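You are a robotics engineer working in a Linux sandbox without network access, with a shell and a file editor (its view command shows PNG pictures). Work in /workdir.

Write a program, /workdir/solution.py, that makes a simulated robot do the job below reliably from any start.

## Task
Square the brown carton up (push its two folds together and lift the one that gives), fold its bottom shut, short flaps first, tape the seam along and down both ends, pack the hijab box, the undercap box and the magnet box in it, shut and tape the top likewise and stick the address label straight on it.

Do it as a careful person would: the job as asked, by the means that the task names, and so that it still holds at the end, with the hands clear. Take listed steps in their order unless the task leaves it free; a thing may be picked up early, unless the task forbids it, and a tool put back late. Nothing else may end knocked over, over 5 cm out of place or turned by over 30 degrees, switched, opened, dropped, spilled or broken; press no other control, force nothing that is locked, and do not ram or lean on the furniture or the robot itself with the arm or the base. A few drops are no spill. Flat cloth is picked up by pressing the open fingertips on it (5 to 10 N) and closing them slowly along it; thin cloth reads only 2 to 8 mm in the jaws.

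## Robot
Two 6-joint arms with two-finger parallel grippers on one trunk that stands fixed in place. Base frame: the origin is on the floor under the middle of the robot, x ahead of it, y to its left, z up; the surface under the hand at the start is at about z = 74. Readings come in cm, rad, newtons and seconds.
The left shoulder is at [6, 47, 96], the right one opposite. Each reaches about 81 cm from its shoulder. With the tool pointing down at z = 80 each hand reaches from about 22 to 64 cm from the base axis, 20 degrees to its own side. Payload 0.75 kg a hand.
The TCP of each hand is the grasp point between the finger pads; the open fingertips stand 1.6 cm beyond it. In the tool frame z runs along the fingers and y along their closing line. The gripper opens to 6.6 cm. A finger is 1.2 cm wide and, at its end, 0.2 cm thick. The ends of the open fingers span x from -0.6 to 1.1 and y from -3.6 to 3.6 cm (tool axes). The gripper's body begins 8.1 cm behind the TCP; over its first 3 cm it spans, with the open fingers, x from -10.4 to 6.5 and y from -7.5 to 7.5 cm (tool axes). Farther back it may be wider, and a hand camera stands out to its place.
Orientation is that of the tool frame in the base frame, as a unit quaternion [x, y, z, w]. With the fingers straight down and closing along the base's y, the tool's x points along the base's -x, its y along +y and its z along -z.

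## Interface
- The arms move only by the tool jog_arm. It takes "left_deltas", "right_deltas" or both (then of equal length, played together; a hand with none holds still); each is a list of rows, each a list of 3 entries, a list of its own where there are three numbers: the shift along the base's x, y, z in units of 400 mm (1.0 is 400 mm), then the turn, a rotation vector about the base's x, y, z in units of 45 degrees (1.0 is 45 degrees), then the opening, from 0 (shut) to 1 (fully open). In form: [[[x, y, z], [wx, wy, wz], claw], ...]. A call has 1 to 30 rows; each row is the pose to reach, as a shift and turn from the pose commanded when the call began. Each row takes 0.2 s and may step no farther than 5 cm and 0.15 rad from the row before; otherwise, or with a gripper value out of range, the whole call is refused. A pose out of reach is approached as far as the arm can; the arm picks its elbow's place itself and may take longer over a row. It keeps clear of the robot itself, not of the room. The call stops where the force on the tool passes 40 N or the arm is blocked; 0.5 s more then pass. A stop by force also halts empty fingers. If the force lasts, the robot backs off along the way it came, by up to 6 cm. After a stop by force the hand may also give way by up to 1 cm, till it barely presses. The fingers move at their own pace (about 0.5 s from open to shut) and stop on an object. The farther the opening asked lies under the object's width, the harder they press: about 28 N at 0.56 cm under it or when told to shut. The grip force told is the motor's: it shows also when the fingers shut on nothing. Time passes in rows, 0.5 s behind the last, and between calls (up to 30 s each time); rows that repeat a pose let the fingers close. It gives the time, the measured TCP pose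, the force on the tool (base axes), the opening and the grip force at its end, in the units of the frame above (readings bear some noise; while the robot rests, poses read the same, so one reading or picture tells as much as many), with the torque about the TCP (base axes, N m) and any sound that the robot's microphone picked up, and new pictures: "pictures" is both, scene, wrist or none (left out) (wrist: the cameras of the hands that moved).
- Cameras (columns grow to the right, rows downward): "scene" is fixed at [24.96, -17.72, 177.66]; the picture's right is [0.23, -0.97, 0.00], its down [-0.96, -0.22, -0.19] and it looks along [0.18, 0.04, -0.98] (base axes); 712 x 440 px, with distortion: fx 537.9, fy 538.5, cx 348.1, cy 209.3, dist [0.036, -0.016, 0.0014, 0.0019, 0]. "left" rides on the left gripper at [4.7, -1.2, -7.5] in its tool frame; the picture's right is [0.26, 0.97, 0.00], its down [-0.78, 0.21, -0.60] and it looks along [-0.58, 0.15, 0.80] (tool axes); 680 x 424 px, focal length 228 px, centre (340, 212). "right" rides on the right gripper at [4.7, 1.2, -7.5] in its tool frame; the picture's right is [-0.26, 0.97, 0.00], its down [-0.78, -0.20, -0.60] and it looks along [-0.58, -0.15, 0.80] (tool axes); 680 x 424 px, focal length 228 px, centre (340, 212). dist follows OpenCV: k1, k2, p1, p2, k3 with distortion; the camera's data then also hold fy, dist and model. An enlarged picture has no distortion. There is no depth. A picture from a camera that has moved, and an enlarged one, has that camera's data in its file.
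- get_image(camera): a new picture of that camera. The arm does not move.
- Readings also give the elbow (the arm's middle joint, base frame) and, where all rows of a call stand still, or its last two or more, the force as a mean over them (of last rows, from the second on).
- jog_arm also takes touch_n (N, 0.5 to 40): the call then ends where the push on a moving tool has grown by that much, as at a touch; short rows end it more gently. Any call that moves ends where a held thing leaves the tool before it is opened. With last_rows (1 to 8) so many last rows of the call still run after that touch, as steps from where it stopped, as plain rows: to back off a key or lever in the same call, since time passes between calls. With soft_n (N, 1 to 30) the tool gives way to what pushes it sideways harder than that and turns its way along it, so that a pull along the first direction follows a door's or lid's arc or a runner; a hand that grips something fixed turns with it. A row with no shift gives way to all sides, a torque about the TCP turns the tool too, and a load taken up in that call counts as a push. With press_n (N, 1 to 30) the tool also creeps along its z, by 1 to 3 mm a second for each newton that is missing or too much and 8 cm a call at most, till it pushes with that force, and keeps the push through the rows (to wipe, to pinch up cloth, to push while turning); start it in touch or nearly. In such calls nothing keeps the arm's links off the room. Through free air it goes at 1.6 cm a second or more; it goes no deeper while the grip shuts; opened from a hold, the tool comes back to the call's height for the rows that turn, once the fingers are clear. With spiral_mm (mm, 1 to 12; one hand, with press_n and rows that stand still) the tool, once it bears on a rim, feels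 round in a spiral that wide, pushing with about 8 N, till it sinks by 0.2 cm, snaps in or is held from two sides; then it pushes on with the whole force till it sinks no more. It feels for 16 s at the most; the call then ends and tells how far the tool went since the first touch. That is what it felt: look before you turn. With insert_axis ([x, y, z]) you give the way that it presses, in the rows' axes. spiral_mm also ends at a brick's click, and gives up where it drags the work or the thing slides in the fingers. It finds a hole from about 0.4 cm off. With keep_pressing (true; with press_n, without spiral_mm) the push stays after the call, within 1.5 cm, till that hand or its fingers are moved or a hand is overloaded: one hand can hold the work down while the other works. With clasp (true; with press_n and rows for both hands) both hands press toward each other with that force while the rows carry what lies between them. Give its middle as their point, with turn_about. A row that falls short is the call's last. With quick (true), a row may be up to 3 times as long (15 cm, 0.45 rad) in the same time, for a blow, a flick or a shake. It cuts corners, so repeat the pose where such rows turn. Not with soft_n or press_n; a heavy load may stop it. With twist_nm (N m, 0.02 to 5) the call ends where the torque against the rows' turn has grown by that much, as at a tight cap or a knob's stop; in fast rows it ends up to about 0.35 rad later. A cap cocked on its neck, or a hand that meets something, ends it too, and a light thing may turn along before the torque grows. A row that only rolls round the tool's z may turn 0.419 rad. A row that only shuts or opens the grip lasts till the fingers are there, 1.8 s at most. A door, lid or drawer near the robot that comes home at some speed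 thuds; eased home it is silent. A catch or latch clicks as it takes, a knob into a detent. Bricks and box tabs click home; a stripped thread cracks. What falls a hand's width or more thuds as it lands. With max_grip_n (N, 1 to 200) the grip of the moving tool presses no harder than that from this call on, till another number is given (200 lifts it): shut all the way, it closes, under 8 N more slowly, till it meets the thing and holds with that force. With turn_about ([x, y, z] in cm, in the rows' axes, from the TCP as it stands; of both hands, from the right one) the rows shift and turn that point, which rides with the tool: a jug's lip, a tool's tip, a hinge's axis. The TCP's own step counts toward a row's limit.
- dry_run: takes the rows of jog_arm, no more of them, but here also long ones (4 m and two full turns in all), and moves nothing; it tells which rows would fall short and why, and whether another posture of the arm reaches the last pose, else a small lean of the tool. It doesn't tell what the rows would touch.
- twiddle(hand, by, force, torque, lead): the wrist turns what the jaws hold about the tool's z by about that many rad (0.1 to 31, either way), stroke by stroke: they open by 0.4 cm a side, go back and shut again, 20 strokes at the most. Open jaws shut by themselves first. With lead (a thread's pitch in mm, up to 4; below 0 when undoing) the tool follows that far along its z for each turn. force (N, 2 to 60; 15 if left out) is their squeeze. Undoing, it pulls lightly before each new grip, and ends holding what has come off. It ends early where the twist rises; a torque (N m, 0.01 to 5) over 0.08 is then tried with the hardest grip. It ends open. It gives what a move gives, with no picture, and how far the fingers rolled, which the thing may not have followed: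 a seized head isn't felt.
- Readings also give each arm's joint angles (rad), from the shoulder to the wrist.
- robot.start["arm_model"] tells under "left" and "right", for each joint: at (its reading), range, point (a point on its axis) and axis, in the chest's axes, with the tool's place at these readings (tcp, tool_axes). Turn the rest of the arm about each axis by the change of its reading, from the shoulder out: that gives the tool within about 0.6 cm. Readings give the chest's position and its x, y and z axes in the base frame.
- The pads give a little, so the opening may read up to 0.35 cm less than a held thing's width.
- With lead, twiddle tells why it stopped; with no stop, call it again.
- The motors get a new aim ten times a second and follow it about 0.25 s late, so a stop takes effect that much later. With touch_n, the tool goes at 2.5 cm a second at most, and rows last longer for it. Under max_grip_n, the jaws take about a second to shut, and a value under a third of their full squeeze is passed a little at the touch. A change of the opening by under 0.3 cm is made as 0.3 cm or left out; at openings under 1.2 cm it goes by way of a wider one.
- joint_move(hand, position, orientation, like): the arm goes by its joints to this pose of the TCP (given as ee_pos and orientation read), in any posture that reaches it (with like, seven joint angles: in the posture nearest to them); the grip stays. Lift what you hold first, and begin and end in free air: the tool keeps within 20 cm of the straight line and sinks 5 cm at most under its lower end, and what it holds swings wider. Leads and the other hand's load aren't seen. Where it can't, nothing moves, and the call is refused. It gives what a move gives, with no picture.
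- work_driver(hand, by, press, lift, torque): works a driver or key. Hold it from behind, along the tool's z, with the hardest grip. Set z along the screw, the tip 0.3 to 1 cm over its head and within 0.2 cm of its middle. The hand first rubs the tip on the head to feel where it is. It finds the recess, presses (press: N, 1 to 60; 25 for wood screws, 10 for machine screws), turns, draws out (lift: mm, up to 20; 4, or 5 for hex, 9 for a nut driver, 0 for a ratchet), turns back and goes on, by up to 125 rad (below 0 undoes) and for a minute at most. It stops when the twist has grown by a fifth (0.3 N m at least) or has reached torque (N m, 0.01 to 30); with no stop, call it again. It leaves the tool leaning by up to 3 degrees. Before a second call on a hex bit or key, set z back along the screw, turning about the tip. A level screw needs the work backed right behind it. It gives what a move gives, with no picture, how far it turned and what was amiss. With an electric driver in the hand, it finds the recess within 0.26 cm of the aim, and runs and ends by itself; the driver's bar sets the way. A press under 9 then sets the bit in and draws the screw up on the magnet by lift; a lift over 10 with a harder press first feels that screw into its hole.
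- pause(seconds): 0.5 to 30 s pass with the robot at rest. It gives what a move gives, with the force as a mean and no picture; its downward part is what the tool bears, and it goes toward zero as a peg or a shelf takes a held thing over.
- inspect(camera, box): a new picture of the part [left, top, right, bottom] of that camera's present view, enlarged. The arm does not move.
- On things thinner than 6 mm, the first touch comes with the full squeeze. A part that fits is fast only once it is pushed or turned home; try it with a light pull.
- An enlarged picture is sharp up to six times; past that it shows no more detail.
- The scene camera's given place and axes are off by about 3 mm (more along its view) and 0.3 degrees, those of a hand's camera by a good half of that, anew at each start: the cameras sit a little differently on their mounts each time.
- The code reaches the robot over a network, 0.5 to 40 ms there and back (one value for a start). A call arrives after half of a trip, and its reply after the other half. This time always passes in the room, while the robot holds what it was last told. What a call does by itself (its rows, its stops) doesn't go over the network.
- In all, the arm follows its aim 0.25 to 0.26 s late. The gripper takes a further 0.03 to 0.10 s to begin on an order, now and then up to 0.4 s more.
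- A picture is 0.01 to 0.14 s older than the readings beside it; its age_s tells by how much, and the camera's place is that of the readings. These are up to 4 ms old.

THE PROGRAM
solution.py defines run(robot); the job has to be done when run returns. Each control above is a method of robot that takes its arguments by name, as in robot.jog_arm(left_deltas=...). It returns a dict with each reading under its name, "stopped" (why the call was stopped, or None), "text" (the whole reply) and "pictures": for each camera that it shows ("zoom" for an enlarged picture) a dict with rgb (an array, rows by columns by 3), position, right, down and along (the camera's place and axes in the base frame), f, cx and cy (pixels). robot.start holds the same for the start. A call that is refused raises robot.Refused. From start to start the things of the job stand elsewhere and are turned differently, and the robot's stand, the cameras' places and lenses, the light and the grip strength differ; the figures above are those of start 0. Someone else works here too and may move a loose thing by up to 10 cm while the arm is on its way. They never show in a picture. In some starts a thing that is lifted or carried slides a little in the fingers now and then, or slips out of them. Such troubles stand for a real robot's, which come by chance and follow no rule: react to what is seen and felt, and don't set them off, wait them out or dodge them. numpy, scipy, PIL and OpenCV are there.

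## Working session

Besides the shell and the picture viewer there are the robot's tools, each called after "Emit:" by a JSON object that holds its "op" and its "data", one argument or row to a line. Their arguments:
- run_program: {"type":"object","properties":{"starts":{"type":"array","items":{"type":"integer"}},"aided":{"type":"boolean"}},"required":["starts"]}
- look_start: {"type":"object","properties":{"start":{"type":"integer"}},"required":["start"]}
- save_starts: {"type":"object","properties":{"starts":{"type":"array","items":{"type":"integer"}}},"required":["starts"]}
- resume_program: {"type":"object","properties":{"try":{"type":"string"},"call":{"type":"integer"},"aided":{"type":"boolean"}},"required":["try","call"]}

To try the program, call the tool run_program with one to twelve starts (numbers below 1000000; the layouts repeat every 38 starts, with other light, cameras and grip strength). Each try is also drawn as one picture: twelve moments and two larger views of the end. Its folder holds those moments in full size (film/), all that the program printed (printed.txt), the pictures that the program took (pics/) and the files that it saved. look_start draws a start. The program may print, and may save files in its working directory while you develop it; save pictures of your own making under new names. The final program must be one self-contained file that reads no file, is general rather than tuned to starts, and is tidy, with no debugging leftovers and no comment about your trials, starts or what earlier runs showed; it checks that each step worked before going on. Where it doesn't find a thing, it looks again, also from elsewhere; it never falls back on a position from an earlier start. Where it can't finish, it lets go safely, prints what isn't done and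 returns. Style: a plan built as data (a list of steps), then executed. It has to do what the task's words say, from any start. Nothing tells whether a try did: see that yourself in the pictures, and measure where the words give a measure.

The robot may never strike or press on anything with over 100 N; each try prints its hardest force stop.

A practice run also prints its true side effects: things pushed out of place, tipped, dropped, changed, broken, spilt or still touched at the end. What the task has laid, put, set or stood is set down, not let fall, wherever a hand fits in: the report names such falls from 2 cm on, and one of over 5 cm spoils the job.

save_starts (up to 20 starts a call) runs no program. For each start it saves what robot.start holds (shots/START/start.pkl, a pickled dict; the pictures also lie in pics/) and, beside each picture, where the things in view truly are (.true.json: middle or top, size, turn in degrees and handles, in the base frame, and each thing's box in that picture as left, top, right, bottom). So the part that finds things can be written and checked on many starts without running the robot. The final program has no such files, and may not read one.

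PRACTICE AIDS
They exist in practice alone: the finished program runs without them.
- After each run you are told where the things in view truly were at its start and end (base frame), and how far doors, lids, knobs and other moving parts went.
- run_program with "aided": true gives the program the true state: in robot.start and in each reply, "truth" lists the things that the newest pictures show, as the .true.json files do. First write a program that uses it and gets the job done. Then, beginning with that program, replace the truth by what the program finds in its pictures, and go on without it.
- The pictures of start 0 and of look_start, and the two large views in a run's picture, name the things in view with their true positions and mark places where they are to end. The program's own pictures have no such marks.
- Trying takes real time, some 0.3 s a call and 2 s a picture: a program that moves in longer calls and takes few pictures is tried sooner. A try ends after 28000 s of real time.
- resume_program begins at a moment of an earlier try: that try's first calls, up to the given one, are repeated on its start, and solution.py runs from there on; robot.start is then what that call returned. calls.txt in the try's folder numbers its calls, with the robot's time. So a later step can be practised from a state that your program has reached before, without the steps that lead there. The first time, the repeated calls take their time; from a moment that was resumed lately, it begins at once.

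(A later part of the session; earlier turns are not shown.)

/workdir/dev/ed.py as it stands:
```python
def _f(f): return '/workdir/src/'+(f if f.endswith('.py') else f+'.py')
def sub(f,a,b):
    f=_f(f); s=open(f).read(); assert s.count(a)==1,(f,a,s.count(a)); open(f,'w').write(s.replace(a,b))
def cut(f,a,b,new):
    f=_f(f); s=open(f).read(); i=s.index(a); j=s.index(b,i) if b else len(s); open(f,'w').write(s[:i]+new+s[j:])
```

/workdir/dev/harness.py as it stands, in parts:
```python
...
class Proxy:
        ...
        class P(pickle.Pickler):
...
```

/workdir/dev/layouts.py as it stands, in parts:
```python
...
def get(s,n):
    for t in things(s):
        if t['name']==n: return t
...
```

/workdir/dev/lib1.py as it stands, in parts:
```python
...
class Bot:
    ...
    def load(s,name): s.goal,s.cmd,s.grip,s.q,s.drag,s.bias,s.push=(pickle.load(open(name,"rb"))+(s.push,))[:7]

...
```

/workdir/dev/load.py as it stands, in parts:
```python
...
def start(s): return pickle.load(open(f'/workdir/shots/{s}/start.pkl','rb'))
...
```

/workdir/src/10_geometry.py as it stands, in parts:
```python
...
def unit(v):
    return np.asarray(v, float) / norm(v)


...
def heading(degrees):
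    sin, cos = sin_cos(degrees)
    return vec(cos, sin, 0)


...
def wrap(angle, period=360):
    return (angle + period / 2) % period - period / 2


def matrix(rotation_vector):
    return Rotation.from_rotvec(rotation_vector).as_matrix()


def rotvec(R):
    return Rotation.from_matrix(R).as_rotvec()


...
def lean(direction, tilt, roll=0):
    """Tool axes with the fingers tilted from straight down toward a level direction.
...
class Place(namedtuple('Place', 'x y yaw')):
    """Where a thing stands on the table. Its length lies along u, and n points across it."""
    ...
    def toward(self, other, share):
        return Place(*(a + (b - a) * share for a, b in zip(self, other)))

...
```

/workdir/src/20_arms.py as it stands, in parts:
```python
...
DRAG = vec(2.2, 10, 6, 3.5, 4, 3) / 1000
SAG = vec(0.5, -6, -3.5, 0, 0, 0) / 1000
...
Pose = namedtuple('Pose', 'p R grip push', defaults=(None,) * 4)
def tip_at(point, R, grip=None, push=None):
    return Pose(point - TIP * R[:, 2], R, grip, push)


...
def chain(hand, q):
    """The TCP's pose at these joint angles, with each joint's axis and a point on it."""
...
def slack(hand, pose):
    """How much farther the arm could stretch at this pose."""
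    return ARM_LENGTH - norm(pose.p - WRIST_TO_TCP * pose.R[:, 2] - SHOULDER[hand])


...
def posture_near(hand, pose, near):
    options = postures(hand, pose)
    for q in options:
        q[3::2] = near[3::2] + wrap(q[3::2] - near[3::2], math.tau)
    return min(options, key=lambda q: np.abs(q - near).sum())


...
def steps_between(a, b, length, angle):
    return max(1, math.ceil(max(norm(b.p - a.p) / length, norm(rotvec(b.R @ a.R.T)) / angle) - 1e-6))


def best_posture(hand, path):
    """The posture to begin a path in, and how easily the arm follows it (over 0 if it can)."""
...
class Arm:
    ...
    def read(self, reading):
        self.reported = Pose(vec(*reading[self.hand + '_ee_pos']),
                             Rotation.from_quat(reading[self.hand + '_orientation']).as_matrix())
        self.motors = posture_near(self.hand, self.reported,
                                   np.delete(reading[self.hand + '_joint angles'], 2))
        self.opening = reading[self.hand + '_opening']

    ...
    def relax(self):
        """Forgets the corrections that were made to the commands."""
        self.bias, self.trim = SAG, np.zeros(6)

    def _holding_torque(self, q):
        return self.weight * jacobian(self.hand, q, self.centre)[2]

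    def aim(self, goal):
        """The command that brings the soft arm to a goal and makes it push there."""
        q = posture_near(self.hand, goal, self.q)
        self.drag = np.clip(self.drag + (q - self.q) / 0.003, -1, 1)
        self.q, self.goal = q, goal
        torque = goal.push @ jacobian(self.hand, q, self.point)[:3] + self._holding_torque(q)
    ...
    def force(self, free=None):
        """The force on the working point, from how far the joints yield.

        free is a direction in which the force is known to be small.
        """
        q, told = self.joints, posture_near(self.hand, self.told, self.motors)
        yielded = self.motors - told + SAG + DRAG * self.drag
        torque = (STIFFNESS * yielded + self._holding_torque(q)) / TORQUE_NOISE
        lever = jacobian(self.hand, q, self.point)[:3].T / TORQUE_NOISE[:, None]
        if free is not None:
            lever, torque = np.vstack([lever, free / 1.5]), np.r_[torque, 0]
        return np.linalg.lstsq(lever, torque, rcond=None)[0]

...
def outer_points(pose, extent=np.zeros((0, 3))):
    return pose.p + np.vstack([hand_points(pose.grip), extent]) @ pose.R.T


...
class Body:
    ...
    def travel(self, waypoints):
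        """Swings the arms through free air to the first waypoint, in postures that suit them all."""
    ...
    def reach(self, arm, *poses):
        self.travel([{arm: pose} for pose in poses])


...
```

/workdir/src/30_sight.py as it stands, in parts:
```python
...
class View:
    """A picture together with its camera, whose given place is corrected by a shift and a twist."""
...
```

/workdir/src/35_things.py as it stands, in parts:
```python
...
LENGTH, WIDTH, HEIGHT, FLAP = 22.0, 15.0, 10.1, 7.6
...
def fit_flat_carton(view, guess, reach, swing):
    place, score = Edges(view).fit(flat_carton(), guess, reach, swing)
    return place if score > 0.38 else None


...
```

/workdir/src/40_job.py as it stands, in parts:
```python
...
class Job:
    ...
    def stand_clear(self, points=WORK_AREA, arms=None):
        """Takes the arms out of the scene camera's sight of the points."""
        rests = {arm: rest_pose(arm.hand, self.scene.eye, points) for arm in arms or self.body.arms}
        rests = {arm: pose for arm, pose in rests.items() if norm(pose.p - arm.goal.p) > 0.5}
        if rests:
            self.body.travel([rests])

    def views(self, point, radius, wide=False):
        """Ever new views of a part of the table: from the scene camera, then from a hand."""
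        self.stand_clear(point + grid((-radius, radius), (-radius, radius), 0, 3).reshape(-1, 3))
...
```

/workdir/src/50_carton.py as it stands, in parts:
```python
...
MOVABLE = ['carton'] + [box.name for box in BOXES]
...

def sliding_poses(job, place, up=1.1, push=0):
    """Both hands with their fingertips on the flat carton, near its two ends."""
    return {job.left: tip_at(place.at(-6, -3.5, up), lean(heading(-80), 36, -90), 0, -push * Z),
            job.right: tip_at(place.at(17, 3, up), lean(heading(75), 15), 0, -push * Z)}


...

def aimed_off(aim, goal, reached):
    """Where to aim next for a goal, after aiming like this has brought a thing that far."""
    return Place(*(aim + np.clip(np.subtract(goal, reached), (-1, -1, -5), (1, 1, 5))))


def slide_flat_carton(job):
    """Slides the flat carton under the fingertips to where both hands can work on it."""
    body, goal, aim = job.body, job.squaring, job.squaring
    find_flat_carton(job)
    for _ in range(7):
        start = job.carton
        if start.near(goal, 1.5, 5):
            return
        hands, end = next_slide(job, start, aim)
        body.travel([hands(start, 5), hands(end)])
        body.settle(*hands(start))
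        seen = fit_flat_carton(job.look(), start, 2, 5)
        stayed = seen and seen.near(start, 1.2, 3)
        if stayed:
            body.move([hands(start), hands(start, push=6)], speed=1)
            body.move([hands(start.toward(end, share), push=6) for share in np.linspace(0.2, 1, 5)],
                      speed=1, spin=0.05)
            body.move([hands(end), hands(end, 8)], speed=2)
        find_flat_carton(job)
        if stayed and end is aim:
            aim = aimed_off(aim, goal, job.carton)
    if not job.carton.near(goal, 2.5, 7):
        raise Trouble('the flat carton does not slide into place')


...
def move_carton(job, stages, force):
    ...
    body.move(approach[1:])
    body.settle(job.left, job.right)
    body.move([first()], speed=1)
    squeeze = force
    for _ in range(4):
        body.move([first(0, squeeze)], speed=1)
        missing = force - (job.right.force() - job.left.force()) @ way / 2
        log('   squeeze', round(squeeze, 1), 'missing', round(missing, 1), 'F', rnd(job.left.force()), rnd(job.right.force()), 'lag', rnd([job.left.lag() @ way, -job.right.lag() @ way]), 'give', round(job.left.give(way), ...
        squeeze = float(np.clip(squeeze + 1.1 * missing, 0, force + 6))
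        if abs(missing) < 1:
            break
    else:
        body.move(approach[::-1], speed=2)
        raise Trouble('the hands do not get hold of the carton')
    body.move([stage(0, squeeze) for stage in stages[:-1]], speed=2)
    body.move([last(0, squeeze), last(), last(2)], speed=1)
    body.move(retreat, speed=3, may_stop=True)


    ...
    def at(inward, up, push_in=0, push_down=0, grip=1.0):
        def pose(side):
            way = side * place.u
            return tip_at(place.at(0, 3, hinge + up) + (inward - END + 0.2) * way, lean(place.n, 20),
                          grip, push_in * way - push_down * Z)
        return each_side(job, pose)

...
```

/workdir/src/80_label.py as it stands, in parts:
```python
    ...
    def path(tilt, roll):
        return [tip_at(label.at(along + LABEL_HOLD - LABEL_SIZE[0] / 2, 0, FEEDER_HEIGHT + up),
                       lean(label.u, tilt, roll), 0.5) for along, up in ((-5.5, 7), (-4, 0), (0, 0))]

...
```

```bash
cd /workdir; cat > dev/t69.py <<'E'
import sys; sys.path.insert(0,'/workdir/dev')
exec(open('/workdir/dev/load.py').read())
def state(run,tag):
    class U(pickle.Unpickler):
        def persistent_load(s,n): return globals()[n]
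    return U(open(sorted(glob.glob(f'/workdir/runs/{run}*'))[0]+f'/state_{tag}.pkl','rb')).load()
for run in sys.argv[1:]:
    print(run)
    for i in range(1,20):
        try: calls,job=state(run,f's{i}')
        except FileNotFoundError as e: continue
        out=[]
        for a in job.body.arms:
            t=a.told; q=posture_near(a.hand,t,a.motors)-SAG-DRAG*a.drag; e=chain(a.hand,q)[0]
            out.append(f'{np.round(a.reported.p-e.p,1)} {np.round(np.degrees(rotvec(a.reported.R@e.R.T)),1)}'.ljust(40))
        print(i,calls,*out)
E
python dev/t69.py 139_start3 139_start5 139_start7 139_start8
```

```text
139_start3
1 56 [-0.  -0.1  0.3] [-0.1 -0.3 -0.1]        [-0.1 -0.1  0.2] [-0.2 -0.3 -0.4]       
2 124 [-0.1 -0.  -0.1] [ 0.   0.5 -0. ]        [-0.2  0.   0.3] [ 0.2 -0.4 -0.1]       
3 169 [-0.1 -0.1 -0.1] [ 0.   0.1 -0.2]        [-0.3  0.1 -0.2] [-0.1  0.1  0.2]       
4 187 [-0.   0.  -0.2] [-0.2  0.3 -0.1]        [-0.1 -0.   0. ] [-0.1 -0.2  0. ]       
5 199 [-0.1 -0.1 -0.1] [0.  0.1 0.1]           [-0.3 -0.2 -0.4] [-0.4 -0.   0. ]       
6 218 [ 0.1 -0.1 -0.1] [-0.   0.4 -0. ]        [ 0.   0.1 -0.1] [-0.  -0.2 -0.1]       
7 310 [ 0.2  0.1 -1.6] [1.5 0.5 0. ]           [-0.1 -0.1 -0.8] [-0.3  1.3 -0.2]       
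8 313 [-0.2  0.  -0.2] [ 0.2  0.6 -0.3]        [-0.  -0.1 -0. ] [-0.2  0.2  0.1]       
9 317 [-0.3  0.1 -0.2] [ 0.2  0.6 -0.3]        [-0.1 -0.2 -0.1] [-0.2 -0.2 -0.1]       
10 347 [-0.1 -0.1 -0.1] [ 0.1  0.4 -0. ]        [-0.   0.1 -0.1] [ 0.1  0.1 -0.1]       
11 379 [-0.1 -0.4  1. ] [ 0.4 -0.9 -1.1]        [-0.3 -0.1 -0.3] [-0.4  0.1  0.2]       
12 401 [ 0.  -0.7  1.2] [ 0.8 -0.8 -1.1]        [-0.2 -0.2  0.1] [-0.1 -0.4  0. ]       
13 424 [ 0.1 -0.5  1.1] [ 0.7 -0.5 -1.1]        [-0.2 -0.2  0.1] [-0.1 -0.4  0. ]       
14 446 [ 0.2 -0.5  1.2] [ 0.8 -0.7 -1.1]        [-0.2 -0.2  0.2] [-0.1 -0.4  0. ]       
15 459 [ 0.1 -0.4  0.9] [-0.8  1.2  0.2]        [0.3 0.3 1. ] [ 0.2 -1.1  0.2]          
16 481 [ 0.  -0.4  0.9] [-1.   1.2  0.3]        [0.2 0.3 0.9] [ 0.4 -0.8  0.3]          
139_start5
1 63 [-0.2  0.1  0.3] [ 0.2 -0.3  0.2]        [-0.4 -0.3  0.2] [-0.3 -0.5 -0. ]       
2 91 [-0.5  0.  -0.1] [ 0.3  0.2 -0.4]        [-0.1 -0.   0.3] [ 0.  -0.5 -0.1]       
3 224 [ 0.5  1.2 -2.6] [ 3.9 -0.6  3.9]        [-2.5 -2.7 -2.6] [ 1.   6.3 -3.5]       
139_start7
1 57 [-0.2  0.   0.2] [-0.3 -0.2 -0.2]        [-0.1  0.1  0.1] [-0.3 -0.3  0. ]       
2 116 [-0.2  0.  -0.1] [ 0.2  0.2 -0.3]        [-0.  -0.   0.3] [-0.2 -0.6  0.1]       
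3 173 [-0.1  0.1 -0.2] [ 0.2  0.2 -0. ]        [-0.2 -0.1  0.1] [0.  0.3 0.1]          
4 190 [-0.1  0.  -0.1] [ 0.1  0.1 -0.1]        [-0.  -0.1 -0.1] [-0.1 -0.  -0.1]       
5 203 [ 0.1 -0.5  0.8] [-0.8  0.7  0.7]        [ 0.3 -0.2  1.1] [ 0.5 -1.2 -0.6]       
6 222 [ 0.1 -0.2  0.9] [-0.9  0.8  0.3]        [ 0.4 -0.1  1.1] [ 0.3 -0.9 -0.6]       
7 411 [-0.3 -0.1 -1.6] [ 1.6  0.4 -0.1]        [ 0.8 -0.2 -0.3] [ 0.8  2.6 -0.3]       
8 413 [ 0.1 -0.  -0.2] [ 0.1  0.1 -0.2]        [ 0.3 -0.   0.9] [-0.1 -0.8 -0.3]       
9 417 [-0.2 -0.1 -0.2] [ 0.   0.4 -0.2]        [ 0.3 -0.2  0.9] [ 0.3 -0.9 -0.5]       
10 449 [-0.1  0.1 -0.2] [0.3 0.2 0.3]           [ 0.4 -0.1  1. ] [ 0.5 -1.4 -0.6]       
11 483 [ 0.2 -0.4  0.5] [ 0.4 -0.9 -0.7]        [-0.1 -0.2 -0.1] [-0.3  0.2  0.1]       
12 507 [ 0.2 -0.4  0.6] [ 0.6 -0.7 -0.7]        [-0.  -0.2  0.3] [-0.1 -0.5  0.1]       
13 531 [ 0.5 -0.5  0.6] [ 0.8 -0.8 -0.7]        [-0.1 -0.2  0.4] [-0.1 -0.5 -0. ]       
14 555 [ 0.5 -0.3  0.6] [ 0.6 -0.9 -0.7]        [-0.1 -0.2  0.4] [-0.1 -0.5 -0. ]       
15 568 [-0.  -0.3  0.7] [-0.6  1.   0.4]        [0.3 0.2 0.9] [ 0.5 -1.1  0.1]          
16 589 [ 0.1 -0.2  0.8] [-0.9  0.7  0.2]        [0.1 0.6 1. ] [ 0.4 -1.2  0.5]          
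17 684 [ 0.2 -0.4  0.5] [-0.6  1.2  0. ]        [ 0.3  0.4 -0.6] [0.8 3.2 0.4]          
18 686 [ 0.2 -0.3  0.7] [-0.9  0.9  0.3]        [0.4 0.5 1.1] [-0.1 -1.4  0.2]          
19 736 [-0.2  0.1 -0.6] [0.5 0.8 0. ]           [ 0.4  0.1 -0.1] [0.1 2.1 0.1]          
139_start8
1 57 [-0.3  0.   0.3] [-0.3 -0.3 -0.2]        [-0.2  0.1  0.2] [ 0.1 -0.1  0.3]       
2 98 [-0.2 -0.1 -0.2] [ 0.5  0.  -0.1]        [-0.3  0.   0.3] [ 0.3 -0.2  0.3]       
3 140 [ 0.1  0.2 -0.1] [0.1 0.3 0.2]           [-0.2  0.  -0.2] [ 0.1 -0.   0.3]       
4 158 [-0.1  0.  -0. ] [-0.1  0.2 -0.1]        [-0.1 -0.1 -0.1] [-0.1  0.1 -0.1]       
5 171 [ 0.3 -0.2  1. ] [-1.4  0.7  0.6]        [ 0.3 -0.   0.8] [ 0.1 -1.3 -0.1]       
6 191 [ 0.1 -0.2  0.9] [-1.   0.8  0.5]        [0.1 0.2 1. ] [-0.  -1.2  0.2]          
7 285 [-0.4  0.1 -0.8] [ 1.2  0.2 -0. ]        [ 0.4  0.3 -0.4] [1.2 2.6 0.4]          
8 287 [-0.2 -0.   0. ] [ 0.1  0.  -0.1]        [0.1 0.2 1. ] [ 1.  -1.   0.1]          
9 291 [-0.3 -0.  -0. ] [ 0.   0.1 -0.1]        [0.2 0.3 0.9] [ 0.3 -1.5  0.2]          
10 338 [-0.2  0.1 -0.1] [-0.   0.5  0. ]        [0.2 0.2 0.9] [ 0.3 -1.4  0.2]          
11 370 [ 0.3 -0.2  0.7] [-0.1 -1.  -0.7]        [-0.1  0.1 -0. ] [-0.2  0.4 -0.2]       
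12 393 [ 0.4 -0.2  0.9] [ 0.3 -0.8 -0.9]        [-0.1 -0.1  0.4] [-0.  -0.3  0.1]       
13 417 [ 0.3 -0.3  0.9] [ 0.4 -0.9 -0.8]        [-0.1 -0.1  0.2] [ 0.  -0.6  0.2]       
14 442 [ 0.5 -0.2  0.8] [ 0.5 -0.9 -0.9]        [-0.1 -0.1  0.3] [ 0.  -0.6  0.4]       
15 456 [ 0.1 -0.6  0.8] [-0.8  1.   0.3]        [0.4 0.4 1. ] [-0.1 -1.1  0. ]          
16 535 [-0.1  0.1 -0.1] [ 0.3  0.2 -0.1]        [0.2 0.3 0.9] [-0.2 -1.4  0.2]          
17 620 [-0.2  0.1 -1.3] [ 1.7  0.5 -0.4]        [ 0.3  0.4 -0.6] [0.8 3.1 0.2]          
18 622 [-0. -0. -0.] [ 0.1  0.3 -0.2]           [0.4 0.4 1.1] [ 1.1 -1.1  0.1]          
19 679 [-0.3  0.2 -0.6] [ 0.5  0.6 -0.3]        [0.5 0.1 0.1] [ 0.4  1.9 -0.3]          
```

```bash
cd /workdir/dev; python - <<'E'
from ed import *
sub('20_arms','''        self.bias, self.trim = SAG, np.zeros(6)

''','''        self.bias, self.trim = SAG, np.zeros(6)

    def anchor(self):
        """Tells from how the empty arm rests in free air what its command is, which stops leave unknown."""
        told = chain(self.hand, self.motors + SAG + DRAG * self.drag)[0]
        if not self.weight and steps_between(told, self.told, 0.6, 0.02) > 1:
            self.told = told
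            self.relax()

''')
sub('20_arms','''        q, told = self.joints, posture_near(self.hand, self.told, self.motors)
        yielded = self.motors - told + SAG + DRAG * self.drag
''','''        q, untrimmed = self.joints, Pose(self.told.p - self.trim[:3], matrix(-self.trim[3:]) @ self.told.R)
        yielded = self.motors - posture_near(self.hand, untrimmed, self.motors) + SAG + DRAG * self.drag
''')
sub('40_job','''            self.body.travel([rests])
''','''            self.body.travel([rests])
        for arm in rests:
            arm.anchor()
''')
sub('50_carton','''        squeeze = float(np.clip(squeeze + 1.1 * missing, 0, force + 6))
        if abs(missing) < 1:
            break
    else:
''','''        squeeze = float(np.clip(squeeze + 1.1 * missing, force - 4, force + 6))
        if abs(missing) < 1:
            break
    if abs(missing) > 3:
''')
E
cd ..; grep -n "weight" src/7*.py src/8*.py; sed -n '/>> 2/,/>> 3/p' runs/139_start5/log.txt | cut -c1-150
```

```text
>> 2 square the carton up call 91 t=141 08:48:20
   fit_flat_carton [54.7, -13.7, -141.0] TRUE None 3.3s
   fit_flat_carton [55.3, -13.6, -142.2] TRUE None 0.3s
   fit_flat_carton [52.8, -13.4, -142.4] TRUE None 3.1s
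   fit_flat_carton [53.3, -13.2, -143.2] TRUE None 0.2s
   fit_flat_carton [49.5, -13.0, -145.5] TRUE None 5.0s
   fit_flat_carton [49.8, -12.7, -145.4] TRUE None 0.2s
   fit_flat_carton [44.1, -11.9, -147.8] TRUE None 3.7s
   fit_flat_carton [44.5, -11.6, -147.9] TRUE None 0.3s
   fit_flat_carton [43.1, -11.6, -147.9] TRUE None 4.2s
   fit_flat_carton [43.5, -11.6, -149.2] TRUE None 0.3s
   fit_flat_carton [42.8, -11.6, -148.5] TRUE None 3.3s
   fit_flat_carton [42.8, -11.7, -147.0] TRUE None 0.6s
   fit_flat_carton [42.6, -11.7, -148.3] TRUE None 3.2s
   fit_flat_carton [42.4, -11.7, -148.2] TRUE None 0.3s
   fit_flat_carton [35.8, -10.4, -135.8] TRUE None 2.6s
XX call 148 Trouble('the flat carton does not slide into place') slide_flat_carton:1530 < square_up:1603
   fit_flat_carton [35.8, -10.4, -135.8] TRUE None 3.4s
   fit_flat_carton [35.6, -10.5, -134.6] TRUE None 0.9s
   !! call 153  right hand out of reach, approached as far as the arm can: row 4 (row 4: the arm would meet the robot's body; short by 0.5 cm and 0.0 
   !! call 154  right hand out of reach, approached as far as the arm can: row 1 (row 1: the arm would meet the robot's body; short by 1.7 cm and 0.03
XX call 154 Trouble('the arm stopped (a pose was out of reach)') move:436 < slide_flat_carton:1522 < square_up:1603
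   fit_flat_carton [35.7, -10.2, -135.2] TRUE None 3.5s
   fit_flat_carton [35.6, -10.2, -135.2] TRUE None 0.4s
   fit_flat_carton [35.3, -10.1, -133.6] TRUE None 3.0s
   fit_flat_carton [35.4, -10.4, -133.5] TRUE None 0.5s
   fit_flat_carton [35.4, -10.4, -134.5] TRUE None 5.8s
   fit_flat_carton [35.2, -10.4, -133.5] TRUE None 0.6s
   !! call 178  right hand out of reach, approached as far as the arm can: row 6 (row 6: the arm would meet the robot's body; short by 0.3 cm and 0.01
   !! call 179  right hand out of reach, approached as far as the arm can: row 1 (row 1: the arm would meet the robot's body; short by 2.1 cm and 0.05
XX call 179 Trouble('the arm stopped (a pose was out of reach)') move:436 < slide_flat_carton:1522 < square_up:1603
   fit_flat_carton [35.2, -9.8, -132.9] TRUE None 3.6s
   fit_flat_carton [35.2, -9.9, -132.3] TRUE None 0.5s
   !! call 187  right hand out of reach, approached as far as the arm can: row 7 (row 7: the arm would meet the robot's body; short by 0.3 cm and 0.01
   fit_flat_carton [38.6, -9.6, -90.6] TRUE None 4.9s
   fit_flat_carton [38.6, -10.1, -91.4] TRUE None 0.2s
   fit_lying_carton ([40.1, -6.9, -89.3], 50) TRUE [39.9, -7.2, -89.0] {'lw': 50, 'bw': 130, 'lbf': 0, 'ltf': 0, 'rtf': 0, 'rbf': 0, 'btf': 0, 'bbf': 
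   fit_lying_carton ([40.8, -9.3, -88.7], 90) TRUE None {'rbf': 0, 'rw': 93, 'bbf': 0, 'bw': 87, 'rtf': 0} None 1.9s
== saved s3 call 224 t=419
>> 3 stand the carton bottom up call 224 t=419 08:51:19
```

```bash
cd /workdir; cat dev/mont.py; ls runs/139_start5/pics/*.png | tr '\n' ' ' | sed 's#runs/139_start5/pics/##g'; sed -n 92,150p runs/139_start5/calls.txt | cut -c1-60 | tr '\n' ';'
```

```text
#!/usr/bin/env python3
"""mont.py RUN [cols] [scale] [pattern|a:b ...] -> v/a.png"""
import sys,glob,os
from PIL import Image, ImageDraw
run=sys.argv[1]
ds=sorted(glob.glob('/workdir/runs/*'))
d=ds[-1] if run=='last' else [x for x in ds if os.path.basename(x).startswith(run)][0]
cols=int(sys.argv[2]) if len(sys.argv)>2 else 3
sc=float(sys.argv[3]) if len(sys.argv)>3 else 1
fs=[f for f in sorted(glob.glob(d+'/pics/*.png')) if not os.path.basename(f).startswith('000')]
if len(sys.argv)>4:
    o=[]
    for a in sys.argv[4:]:
        if ':' in a: o+=fs[slice(*[int(x) if x else None for x in a.split(':')])]
        elif a.lstrip('-').isdigit(): o.append(fs[int(a)])
        else: o+=sorted(glob.glob(d+'/'+a))
    fs=o
w,h=int(712*sc),int(443*sc)
W=Image.new('RGB',(w*cols,h*((len(fs)+cols-1)//cols)))
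for i,f in enumerate(fs):
    im=Image.open(f).convert('RGB'); k=min(w/im.width,h/im.height); im=im.resize((int(im.width*k),int(im.height*k)),Image.LANCZOS)
    ImageDraw.Draw(im).text((3,3),os.path.basename(f),fill=(255,255,0)); W.paste(im,((i%cols)*w,(i//cols)*h))
W.save('/workdir/v/a.png'); print(d,len(fs))
000_left.png 000_right.png 000_scene.png 002_scene.png 008_zoom.png 015_zoom.png 021_zoom.png 025_zoom.png 031_zoom.png 038_zoom.png 049_zoom.png 052_zoom.png 056_zoom.png 059_zoom.png 063_zoom.png 068_scene.png 071_scene.png 073_scene.png 074_scene.png 075_scene.png 076_scene.png 078_scene.png 080_scene.png 082_scene.png 084_scene.png 089_left.png 097_left.png 106_scene.png 108_scene.png 110_scene.png 111_scene.png 114_scene.png 120_scene.png 123_scene.png 129_scene.png 132_scene.png 137_scene.png 140_scene.png 145_scene.png 148_scene.png 153_scene.png 156_scene.png 161_scene.png 164_scene.png 169_scene.png 170_scene.png 173_scene.png 179_scene.png 182_scene.png 187_scene.png 190_scene.png 195_scene.png 198_scene.png 204_scene.png 207_scene.png 212_scene.png 216_scene.png 235_zoom.png 247_zoom.png 248_zoom.png 252_scene.png 266_zoom.png 271_scene.png 285_zoom.png 290_scene.png 304_zoom.png 309_scene.png 92 141.9 s get_image;93 148.1 s jog_arm;94 148.8 s jog_arm;95 148.8 s get_image;96 151.0 s jog_arm;97 154.6 s jog_arm;98 156.5 s jog_arm;99 158.7 s jog_arm;100 158.7 s get_image;101 164.1 s jog_arm;102 164.8 s jog_arm;103 164.8 s get_image;104 167.0 s jog_arm;105 170.6 s jog_arm;106 172.5 s jog_arm;107 174.7 s jog_arm;108 174.7 s get_image;109 180.3 s jog_arm;110 181.1 s jog_arm;111 181.2 s get_image;112 183.4 s jog_arm;113 185.9 s jog_arm;114 187.8 s jog_arm;115 190.0 s jog_arm;116 190.0 s get_image;117 195.2 s jog_arm;118 195.9 s jog_arm;119 195.9 s get_image;120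 198.2 s jog_arm;121 199.7 s jog_arm;122 201.8 s jog_arm;123 204.0 s jog_arm;124 204.0 s get_image;125 210.1 s jog_arm;126 210.8 s jog_arm;127 210.8 s get_image;128 213.1 s jog_arm;129 214.8 s jog_arm;130 216.7 s jog_arm;131 218.9 s jog_arm;132 218.9 s get_image;133 224.8 s jog_arm;134 225.6 s jog_arm;135 225.6 s get_image;136 228.0 s jog_arm;137 229.5 s jog_arm;138 231.4 s jog_arm;139 233.6 s jog_arm;140 233.6 s get_image;141 240.2 s jog_arm;142 240.9 s jog_arm;143 240.9 s get_image;144 243.1 s jog_arm;145 246.9 s jog_arm;146 249.0 s jog_arm;147 252.1 s jog_arm;148 252.1 s get_image;149 254.7 s get_image;150 261.4 s jog_arm;
```

```bash
cd /workdir; python dev/mont.py 139_start5 3 0.7 pics/114_scene.png pics/120_scene.png pics/137_scene.png pics/153_scene.png pics/164_scene.png pics/169_scene.png pics/173_scene.png pics/182_scene.png pics/204_scene.png
```

```text
/workdir/runs/139_start5 9
```

View /workdir/v/a.png

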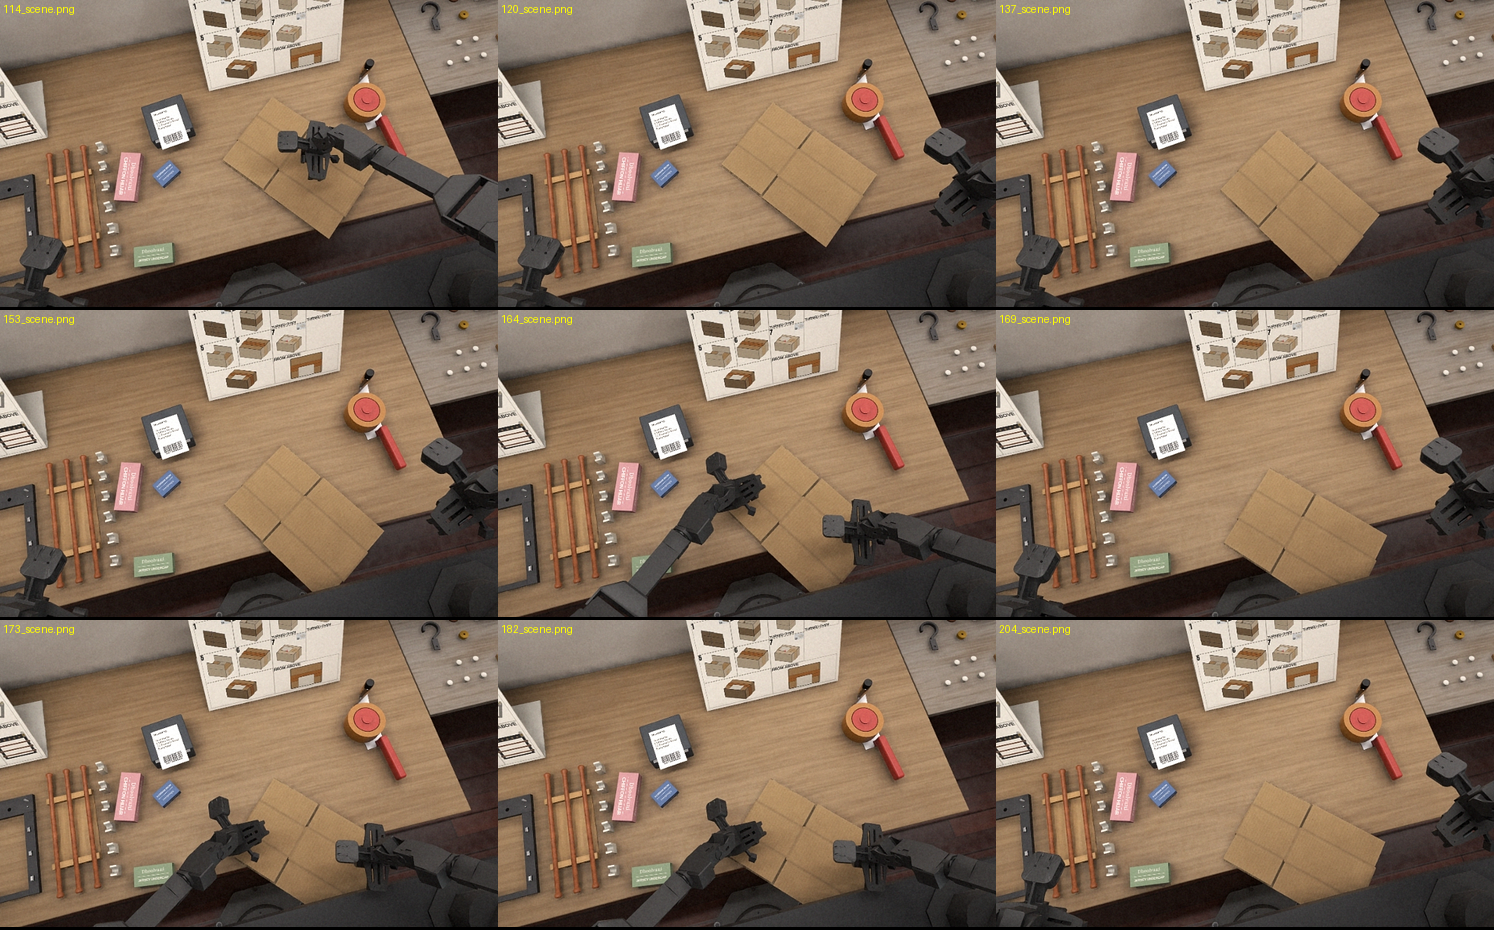

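```bash
cd /workdir; cat dev/t68.py; grep -n "^LENGTH\|^TUBE\|^END\|^FLAP\|^WIDTH\|^SIDE\|UPRIGHT" src/3*.py | head
```

```text
exec(open('/workdir/dev/load.py').read())
class J: left='left'; right='right'
j=J()
for s in range(38):
    c=get(s,'brown carton')
    if c: P=Place(*c['centre'][:2],c['yaw']); P=P._replace(yaw=-100+wrap(P.yaw+100))
    else: P=fit_flat_carton(View(start(s)['pictures']['scene']),Place(43,-16,-100),18,50)
    if not P: print(s,'none'); continue
    edge={1:30,15:30,29:30,31:30,26:35}.get(s,25); goal=Place(max(40,edge+9),min(P.y,-13) if P.y>-17 else -17,-90)
    ways=[P.toward(goal,a)._replace(yaw=P.yaw) for a in np.linspace(0,1,9)]
    first=next((i for i,p in enumerate(ways) if slack('left',sliding_poses(j,p)['left'])>5.5),None)
    S=ways[min((first if first is not None else 8)+(first!=0),8)]
    ws=[sliding_poses(j,S.toward(goal,a)) for a in np.linspace(0,1,6)]
    r=sliding_poses(j,P.shifted(WIDTH/2-17,-3))['right']
    print(s,np.round(P),first,'slack',round(min(slack('left',w['left']) for w in ws),1),'ease',[round(float(best_posture(h,[w[h] for w in ws])[1]),2) for h in('left','right')],round(best_posture('right',[r])[1],2),'tip over edge',round(min(w['right'].p[0] for w in ws)-edge,1),'gap',round(min(spatial.distance.cdist(outer_points(w['left']),outer_points(w['right'])).min() for w in ws)),'lowx',round(min(outer_points(w['right'])[:,0].min() for w in ws)))
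src/35_things.py:15:LENGTH, WIDTH, HEIGHT, FLAP = 22.0, 15.0, 10.1, 7.6
src/35_things.py:16:END, SIDE = 11.3, 7.7
src/35_things.py:17:TUBE = HEIGHT / 2 + FLAP
src/35_things.py:21:BOTTOM_UP, UPRIGHT = 17.65, 10.45
```

```bash
cd /workdir/dev; python - <<'E'
from ed import *
cut('50_carton','def sliding_poses(','def aimed_off(','''# Where the left and the right fingertips may bear on the flat carton to slide it, the best first.
SLIDING_POINTS = [((-6, -3.5), (17, 3)), ((-3, -7), (15, 6)), ((2, -9), (13, 9))]


def sliding_poses(job, points, place, up=1.1, push=0):
    """The hands with their fingertips on those points of the flat carton that are not None."""
    leans = lean(heading(-80), 36, -90), lean(heading(75), 15)
    return {arm: tip_at(place.at(*point, up), R, 0, -push * Z)
            for arm, point, R in zip(job.body.arms, points, leans) if point}


def next_slide(job, start, goal):
    """Where the hands bear for a slide, and its end. The right hand alone brings it within reach."""
    def usable(points, place):
        left, right = sliding_poses(job, points, place).values()
        return (slack('left', left) > 5.5 and job.room.clearance(outer_points(left), MOVABLE) > 1
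                and min(left.p[0], right.p[0]) > max(job.room.edge + 4, 30))

    towards = unit(goal.at() - start.at() + 4 * Y)
    for distance in np.arange(0, 20.0):
        place = Place(*(start.at() + distance * towards)[:2], start.yaw)
        points = next((pair for pair in SLIDING_POINTS if usable(pair, place) and usable(pair, goal)), None)
        if points and not distance:
            return points, goal
        if points:
            return (None, (WIDTH / 2, 0)), Place(*(place.at() + 2 * towards)[:2], start.yaw)
    return SLIDING_POINTS[0], goal


''')
sub('50_carton','''        hands, end = next_slide(job, start, aim)
''','''        points, end = next_slide(job, start, aim)
        hands = partial(sliding_poses, job, points)
''')
E
cat > t68.py <<'E'
exec(open('/workdir/dev/load.py').read())
class B: arms=('left','right')
class Rm:
    def clearance(s,*a): return 5
class J: left='left'; right='right'; body=B; room=Rm()
j=J()
for s in range(38):
    c=get(s,'brown carton')
    if c: P=Place(*c['centre'][:2],c['yaw']); P=P._replace(yaw=-100+wrap(P.yaw+100))
    else: P=fit_flat_carton(View(start(s)['pictures']['scene']),Place(43,-16,-100),18,50)
    if not P: print(s,'none'); continue
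    edge=j.room.edge={1:30,15:30,29:30,31:30,26:35}.get(s,25); goal=Place(max(40,edge+9),min(P.y,-13) if P.y>-17 else -17,-90)
    pts,S=next_slide(j,P,goal); pre=''
    if pts[0] is None:
        pre=f'drag {np.round(S)} {round(best_posture("right",[sliding_poses(j,pts,p)["right"] for p in (P,S)])[1],2)}'; pts,e=next_slide(j,S,goal)
    else: S=P
    if pts[0] is None: print(s,np.round(P),pre,'AGAIN'); continue
    ws=[sliding_poses(j,pts,S.toward(goal,a)) for a in np.linspace(0,1,6)]
    print(s,np.round(P),pre,SLIDING_POINTS.index(pts),'slack',round(min(slack('left',w['left']) for w in ws),1),'ease',[round(float(best_posture(h,[w[h] for w in ws])[1]),2) for h in('left','right')],'over edge',round(min(w[h].p[0] for w in ws for h in B.arms)-edge,1),'gap',round(min(spatial.distance.cdist(outer_points(w['left']),outer_points(w['right'])).min() for w in ws)),'lowx',round(min(outer_points(w[h])[:,0].min() for w in ws for h in B.arms)))
E
python t68.py
```

```text
0 [ 46. -25. -86.] drag [ 41. -15. -86.] 0.36 0 slack 6.9 ease [0.18, 0.37] over edge 11.3 gap 16 lowx 29
1 [ 48.  -6. -75.]  0 slack 10.3 ease [0.22, 0.31] over edge 6.3 gap 16 lowx 29
2 [ 37. -14. -84.]  0 slack 9.1 ease [0.17, 0.34] over edge 7.3 gap 16 lowx 25
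3 [ 44. -16. -90.]  0 slack 5.9 ease [0.14, 0.37] over edge 11.3 gap 16 lowx 29
4 [ 46.  -7. -78.]  0 slack 10.3 ease [0.22, 0.37] over edge 11.3 gap 16 lowx 29
5 [  54.  -14. -141.] drag [  46.  -11. -141.] 0.38 1 slack 7.5 ease [0.2, 0.28] over edge 7.8 gap 14 lowx 25
6 [ 44. -18. -94.] drag [ 42. -15. -94.] 0.34 0 slack 6.9 ease [0.18, 0.37] over edge 11.3 gap 16 lowx 29
7 [ 36. -13. -75.]  0 slack 10.3 ease [0.13, 0.37] over edge 6.3 gap 16 lowx 24
8 [  46.  -12. -109.]  0 slack 6.7 ease [0.17, 0.37] over edge 11.3 gap 15 lowx 29
9 [ 44. -10. -90.]  0 slack 9.8 ease [0.22, 0.37] over edge 11.3 gap 16 lowx 29
10 [ 39. -12. -86.]  0 slack 10.3 ease [0.18, 0.37] over edge 9.8 gap 16 lowx 27
11 [ 42.  -7. -58.]  0 slack 10.3 ease [0.16, 0.34] over edge 10.3 gap 16 lowx 28
12 [  43.  -14. -113.]  0 slack 7.1 ease [0.18, 0.28] over edge 11.3 gap 15 lowx 29
13 [ 39. -13. -82.]  0 slack 10.1 ease [0.2, 0.37] over edge 9.9 gap 16 lowx 27
14 [ 50. -20. -71.] drag [ 42. -14. -71.] 0.42 0 slack 6.9 ease [0.18, 0.37] over edge 11.3 gap 16 lowx 29
15 [ 49. -10. -90.]  0 slack 7.2 ease [0.19, 0.37] over edge 6.3 gap 16 lowx 29
16 [ 44. -25. -90.] drag [ 41. -16. -90.] 0.34 0 slack 6.9 ease [0.18, 0.37] over edge 11.3 gap 16 lowx 29
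17 [ 38.  -8. -91.]  0 slack 10.3 ease [0.14, 0.34] over edge 9.9 gap 16 lowx 27
18 [  45.  -11. -105.]  0 slack 7.8 ease [0.21, 0.37] over edge 11.3 gap 15 lowx 29
19 [ 37. -12. -87.]  0 slack 10.3 ease [0.14, 0.32] over edge 7.8 gap 16 lowx 25
20 [ 48. -13. -94.] drag [ 46. -12. -94.] 0.45 0 slack 7.7 ease [0.2, 0.37] over edge 11.3 gap 16 lowx 29
21 [ 48. -11. -87.]  0 slack 6.8 ease [0.18, 0.37] over edge 11.3 gap 16 lowx 29
22 [ 39.  -7. -85.]  0 slack 10.3 ease [0.13, 0.37] over edge 9.4 gap 16 lowx 27
23 [ 45. -19. -74.] drag [ 41. -15. -74.] 0.4 0 slack 6.9 ease [0.18, 0.37] over edge 11.3 gap 16 lowx 29
24 [ 51. -21. -86.] drag [ 42. -14. -86.] 0.38 0 slack 6.9 ease [0.18, 0.37] over edge 11.3 gap 16 lowx 29
25 [ 34. -24. -82.] drag [ 37. -18. -82.] 0.22 0 slack 6.9 ease [0.18, 0.36] over edge 7.6 gap 16 lowx 25
26 [ 49.  -8. -80.]  0 slack 7.9 ease [0.21, 0.34] over edge 5.3 gap 16 lowx 33
27 [  47.  -13. -102.]  0 slack 5.8 ease [0.14, 0.37] over edge 11.3 gap 16 lowx 29
28 [ 42. -12. -60.]  0 slack 9.3 ease [0.22, 0.37] over edge 10.9 gap 16 lowx 28
29 [  45.   -9. -100.]  0 slack 10.0 ease [0.22, 0.37] over edge 6.3 gap 16 lowx 29
30 [ 40. -10. -80.]  0 slack 10.3 ease [0.18, 0.37] over edge 10.8 gap 16 lowx 28
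31 [ 54. -16. -95.] drag [ 44. -13. -95.] 0.37 0 slack 7.4 ease [0.2, 0.37] over edge 6.3 gap 16 lowx 29
32 [ 33. -23. -85.] drag [ 35. -20. -85.] 0.19 0 slack 6.6 ease [0.17, 0.32] over edge 6.2 gap 16 lowx 23
33 [ 44. -10. -90.]  0 slack 9.8 ease [0.22, 0.37] over edge 11.3 gap 16 lowx 29
34 [  47.  -12. -128.]  1 slack 7.0 ease [0.18, 0.36] over edge 7.8 gap 14 lowx 25
35 [ 39. -21. -79.] drag [ 39. -17. -79.] 0.31 0 slack 6.9 ease [0.18, 0.37] over edge 9.6 gap 16 lowx 27
36 [ 48. -19. -94.] drag [ 42. -15. -94.] 0.36 0 slack 6.9 ease [0.18, 0.37] over edge 11.3 gap 16 lowx 29
37 [  44.  -30. -102.] drag [  40.  -15. -102.] 0.3 0 slack 6.9 ease [0.18, 0.31] over edge 11.3 gap 16 lowx 29
```

```bash
cd /workdir; grep -h -A1 "sight score" runs/13[5-9]*/log.txt | grep -v "^--" | cut -c1-150; cat gl; ./gl 139_start7 250 300 | cut -c1-170
```

```text
   sight score 0.9 [-1.1, -0.8, 0.0] 1.3
   sight [0.7, 0.9, -0.7]
   sight score 0.9 [-1.3, -0.1, 0.0] 0.0
   sight [0.5, 1.1, 0.4]
   sight score 0.85 [-0.7, -0.6, 0.0] 5.4
   sight was [15.4, -0.2, 1.0] now [14.7, -0.8, 1.0] TRUE ([15.3, -0.2, 0.2], -32, 0)
   sight score 0.83 [-0.9, -0.1, 0.0] 2.4
   sight was [15.6, 0.2, 1.0] now [14.7, 0.1, 1.0] TRUE ([15.9, -0.4, 0.3], -32, 2)
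   sight score 0.79 [-0.8, -0.1, 0.0] 1.1
   sight was [15.3, 0.2, 1.1] now [14.4, 0.1, 1.1] TRUE ([15.1, -0.1, 0.6], -33, 2)
   sight score 0.8 [-0.8, -0.1, 0.0] 1.7
   sight was [15.4, 0.4, 1.2] now [14.6, 0.3, 1.2] TRUE ([15.3, 0.7, 0.6], -31, 1)
   sight score 0.85 [1.0, -0.2, 0.0] -6.7
   sight was [15.6, 0.1, 1.1] now [16.5, -0.1, 1.1] TRUE ([15.9, 0.2, 0.5], -31, 2)
   sight score 0.86 [1.0, -0.3, 0.0] -6.7
   sight was [15.6, 0.4, 1.2] now [16.6, 0.1, 1.2] TRUE ([15.9, 1.2, 0.6], -31, 0)
#!/bin/bash
# gl run from to : compact roller trace
./lg $1 200 | grep "^   go" | awk -v a=$2 -v b=$3 '$2>=a && $2<=b' | cut -c7-170 | sed 's/ pt \[[^]]*\]//; s/ lead \[[^]]*\]//; s/heard: //; s/pry 0//; s/-0\b\([] ]\)/0\1/g'
262 [15.5 0 1] -32 0 at [15.3 0.4 1.3] F [0.4 0.1 3.2]   
263 [15.5 0 1] -32 0 at [15.6 0.2 1] F [0.2 0.2 2.9]   
265 [14.7 0 -5] -32 0 at [14.8 -0.2 -5] F [0.3 0 2.8]   
266 [12.5 0 -5] -32 3.5 at [11.6 0.5 -4.5] F [3.5 0.4 3.5]   
267 [12.5 0 -3.2] -32 3.7 at [12.2 0 -2.8] F [4.1 -0.6 4.9] pry 2  rip
268 [12.5 0 -1.4] -32 3.7 at [12.6 0 -1.2] F [4.3 -0.5 5.2] pry 6  
269 [12.8 0 2.6] -28 0 at [12.5 0.1 2.8] F [0.7 -0.9 4.4] pry 6  
270 [8.3 0 2.6] 0 0 at [7.1 -0.4 2.8] F [0.5 -3.7 10.8]   
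271 [8.3 0 2.6] 0 0 at [9.9 -0.2 2.2] F [0.5 -2.6 9.4]   
272 [8.3 0 2.6] 0 0 at [8.7 -0.1 2.5] F [0.4 -3.4 9.1]   
273 [8.3 0 1.2] 3 7.5 at [9.1 -0.1 2] F [0.1 -4.9 19]   rip
274 [5.5 0 1.2] 3 5.9 at [6.4 -0.3 1.4] F [0.6 -3.5 13.8]   rip
275 [2.8 0 1.2] 3 5.9 at [3.1 -0.3 1.2] F [0.6 -2.6 9.8]   rip
280 [0 0 1.2] 3 5.9 at [0.5 0.4 1.2] F [1 -1.2 7.7]   rip
281 [-3 0 1.2] 3 6.6 at [-2.8 0.2 1.2] F [1.1 -0.4 5.4]   rip
282 [-3 0 1.2] 3 9.5 at [-3 0.1 1.2] F [0.9 -0.4 8.4]   rip
283 [-6.1 0 1.2] 3 9.6 at [-5.7 -0.1 1.2] F [1.6 -0.1 2.7]   
284 [-6.1 0 1.2] 3 9.6 at [-5.7 0.6 1.7] F [1.6 0.9 3.7]   
285 [-6.1 0 1.2] 3 9.6 at [-6.3 0 2.3] F [1.2 0 7.4]   
286 [-9.1 0 1.2] 3 12.8 at [-8.4 -0.2 1.6] F [1.8 1.2 4.5]   rip
287 [-9.1 0 1.2] 3 12.8 at [-8.7 -0.3 1.2] F [1.7 0.9 4.3]   rip
288 [-9.1 0 1.2] 3 12.8 at [-8.8 -0.2 1.2] F [1.6 0.2 5.7]   
289 [-9.1 0 1.2] 3 12.8 at [-8.8 -0.1 1.2] F [1.6 -0.2 6.4]   
290 [-10.1 0 2.8] 10 0 at [-8.4 -0.2 2.8] F [0.8 0.7 0.4]   
291 [-13.3 0 2] 50 0 at [-11.8 0.7 3.4] F [-0.3 3 1.1]   
292 [-13.4 0 -2.1] 56 0 at [-11.6 0.9 0.5] F [0 1.8 2.6]   rip
293 [-13.4 0 -2.1] 56 0 at [-13.1 0.4 -1.5] F [1.1 0.5 4.2] pry -3  
294 [-13.4 0 -2.1] 56 0 at [-13.3 0.2 -1.9] F [0.5 0.5 4.2] pry -4  
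295 [-12.5 0 -2.1] 56 3.8 at [-8.2 0.4 -1] F [0.4 2 2] pry -2  rip
296 [-12.5 0 -2.1] 56 4.6 at [-8.1 0.3 -0.8] F [0.1 1.6 2.7] pry -2  
297 [-12.5 0 -2.1] 56 5.7 at [-7.7 0.2 -0.8] F [0.5 1.9 2.3] pry -2  
298 [-12.5 0 -2.1] 56 6.8 at [-7.1 0.1 -0.8] F [0.6 2 2.1] pry -2  
299 [-12.5 0 -2.1] 56 7.2 at [-7.2 0.2 -0.8] F [0.4 2.2 1.9] pry -2  
```

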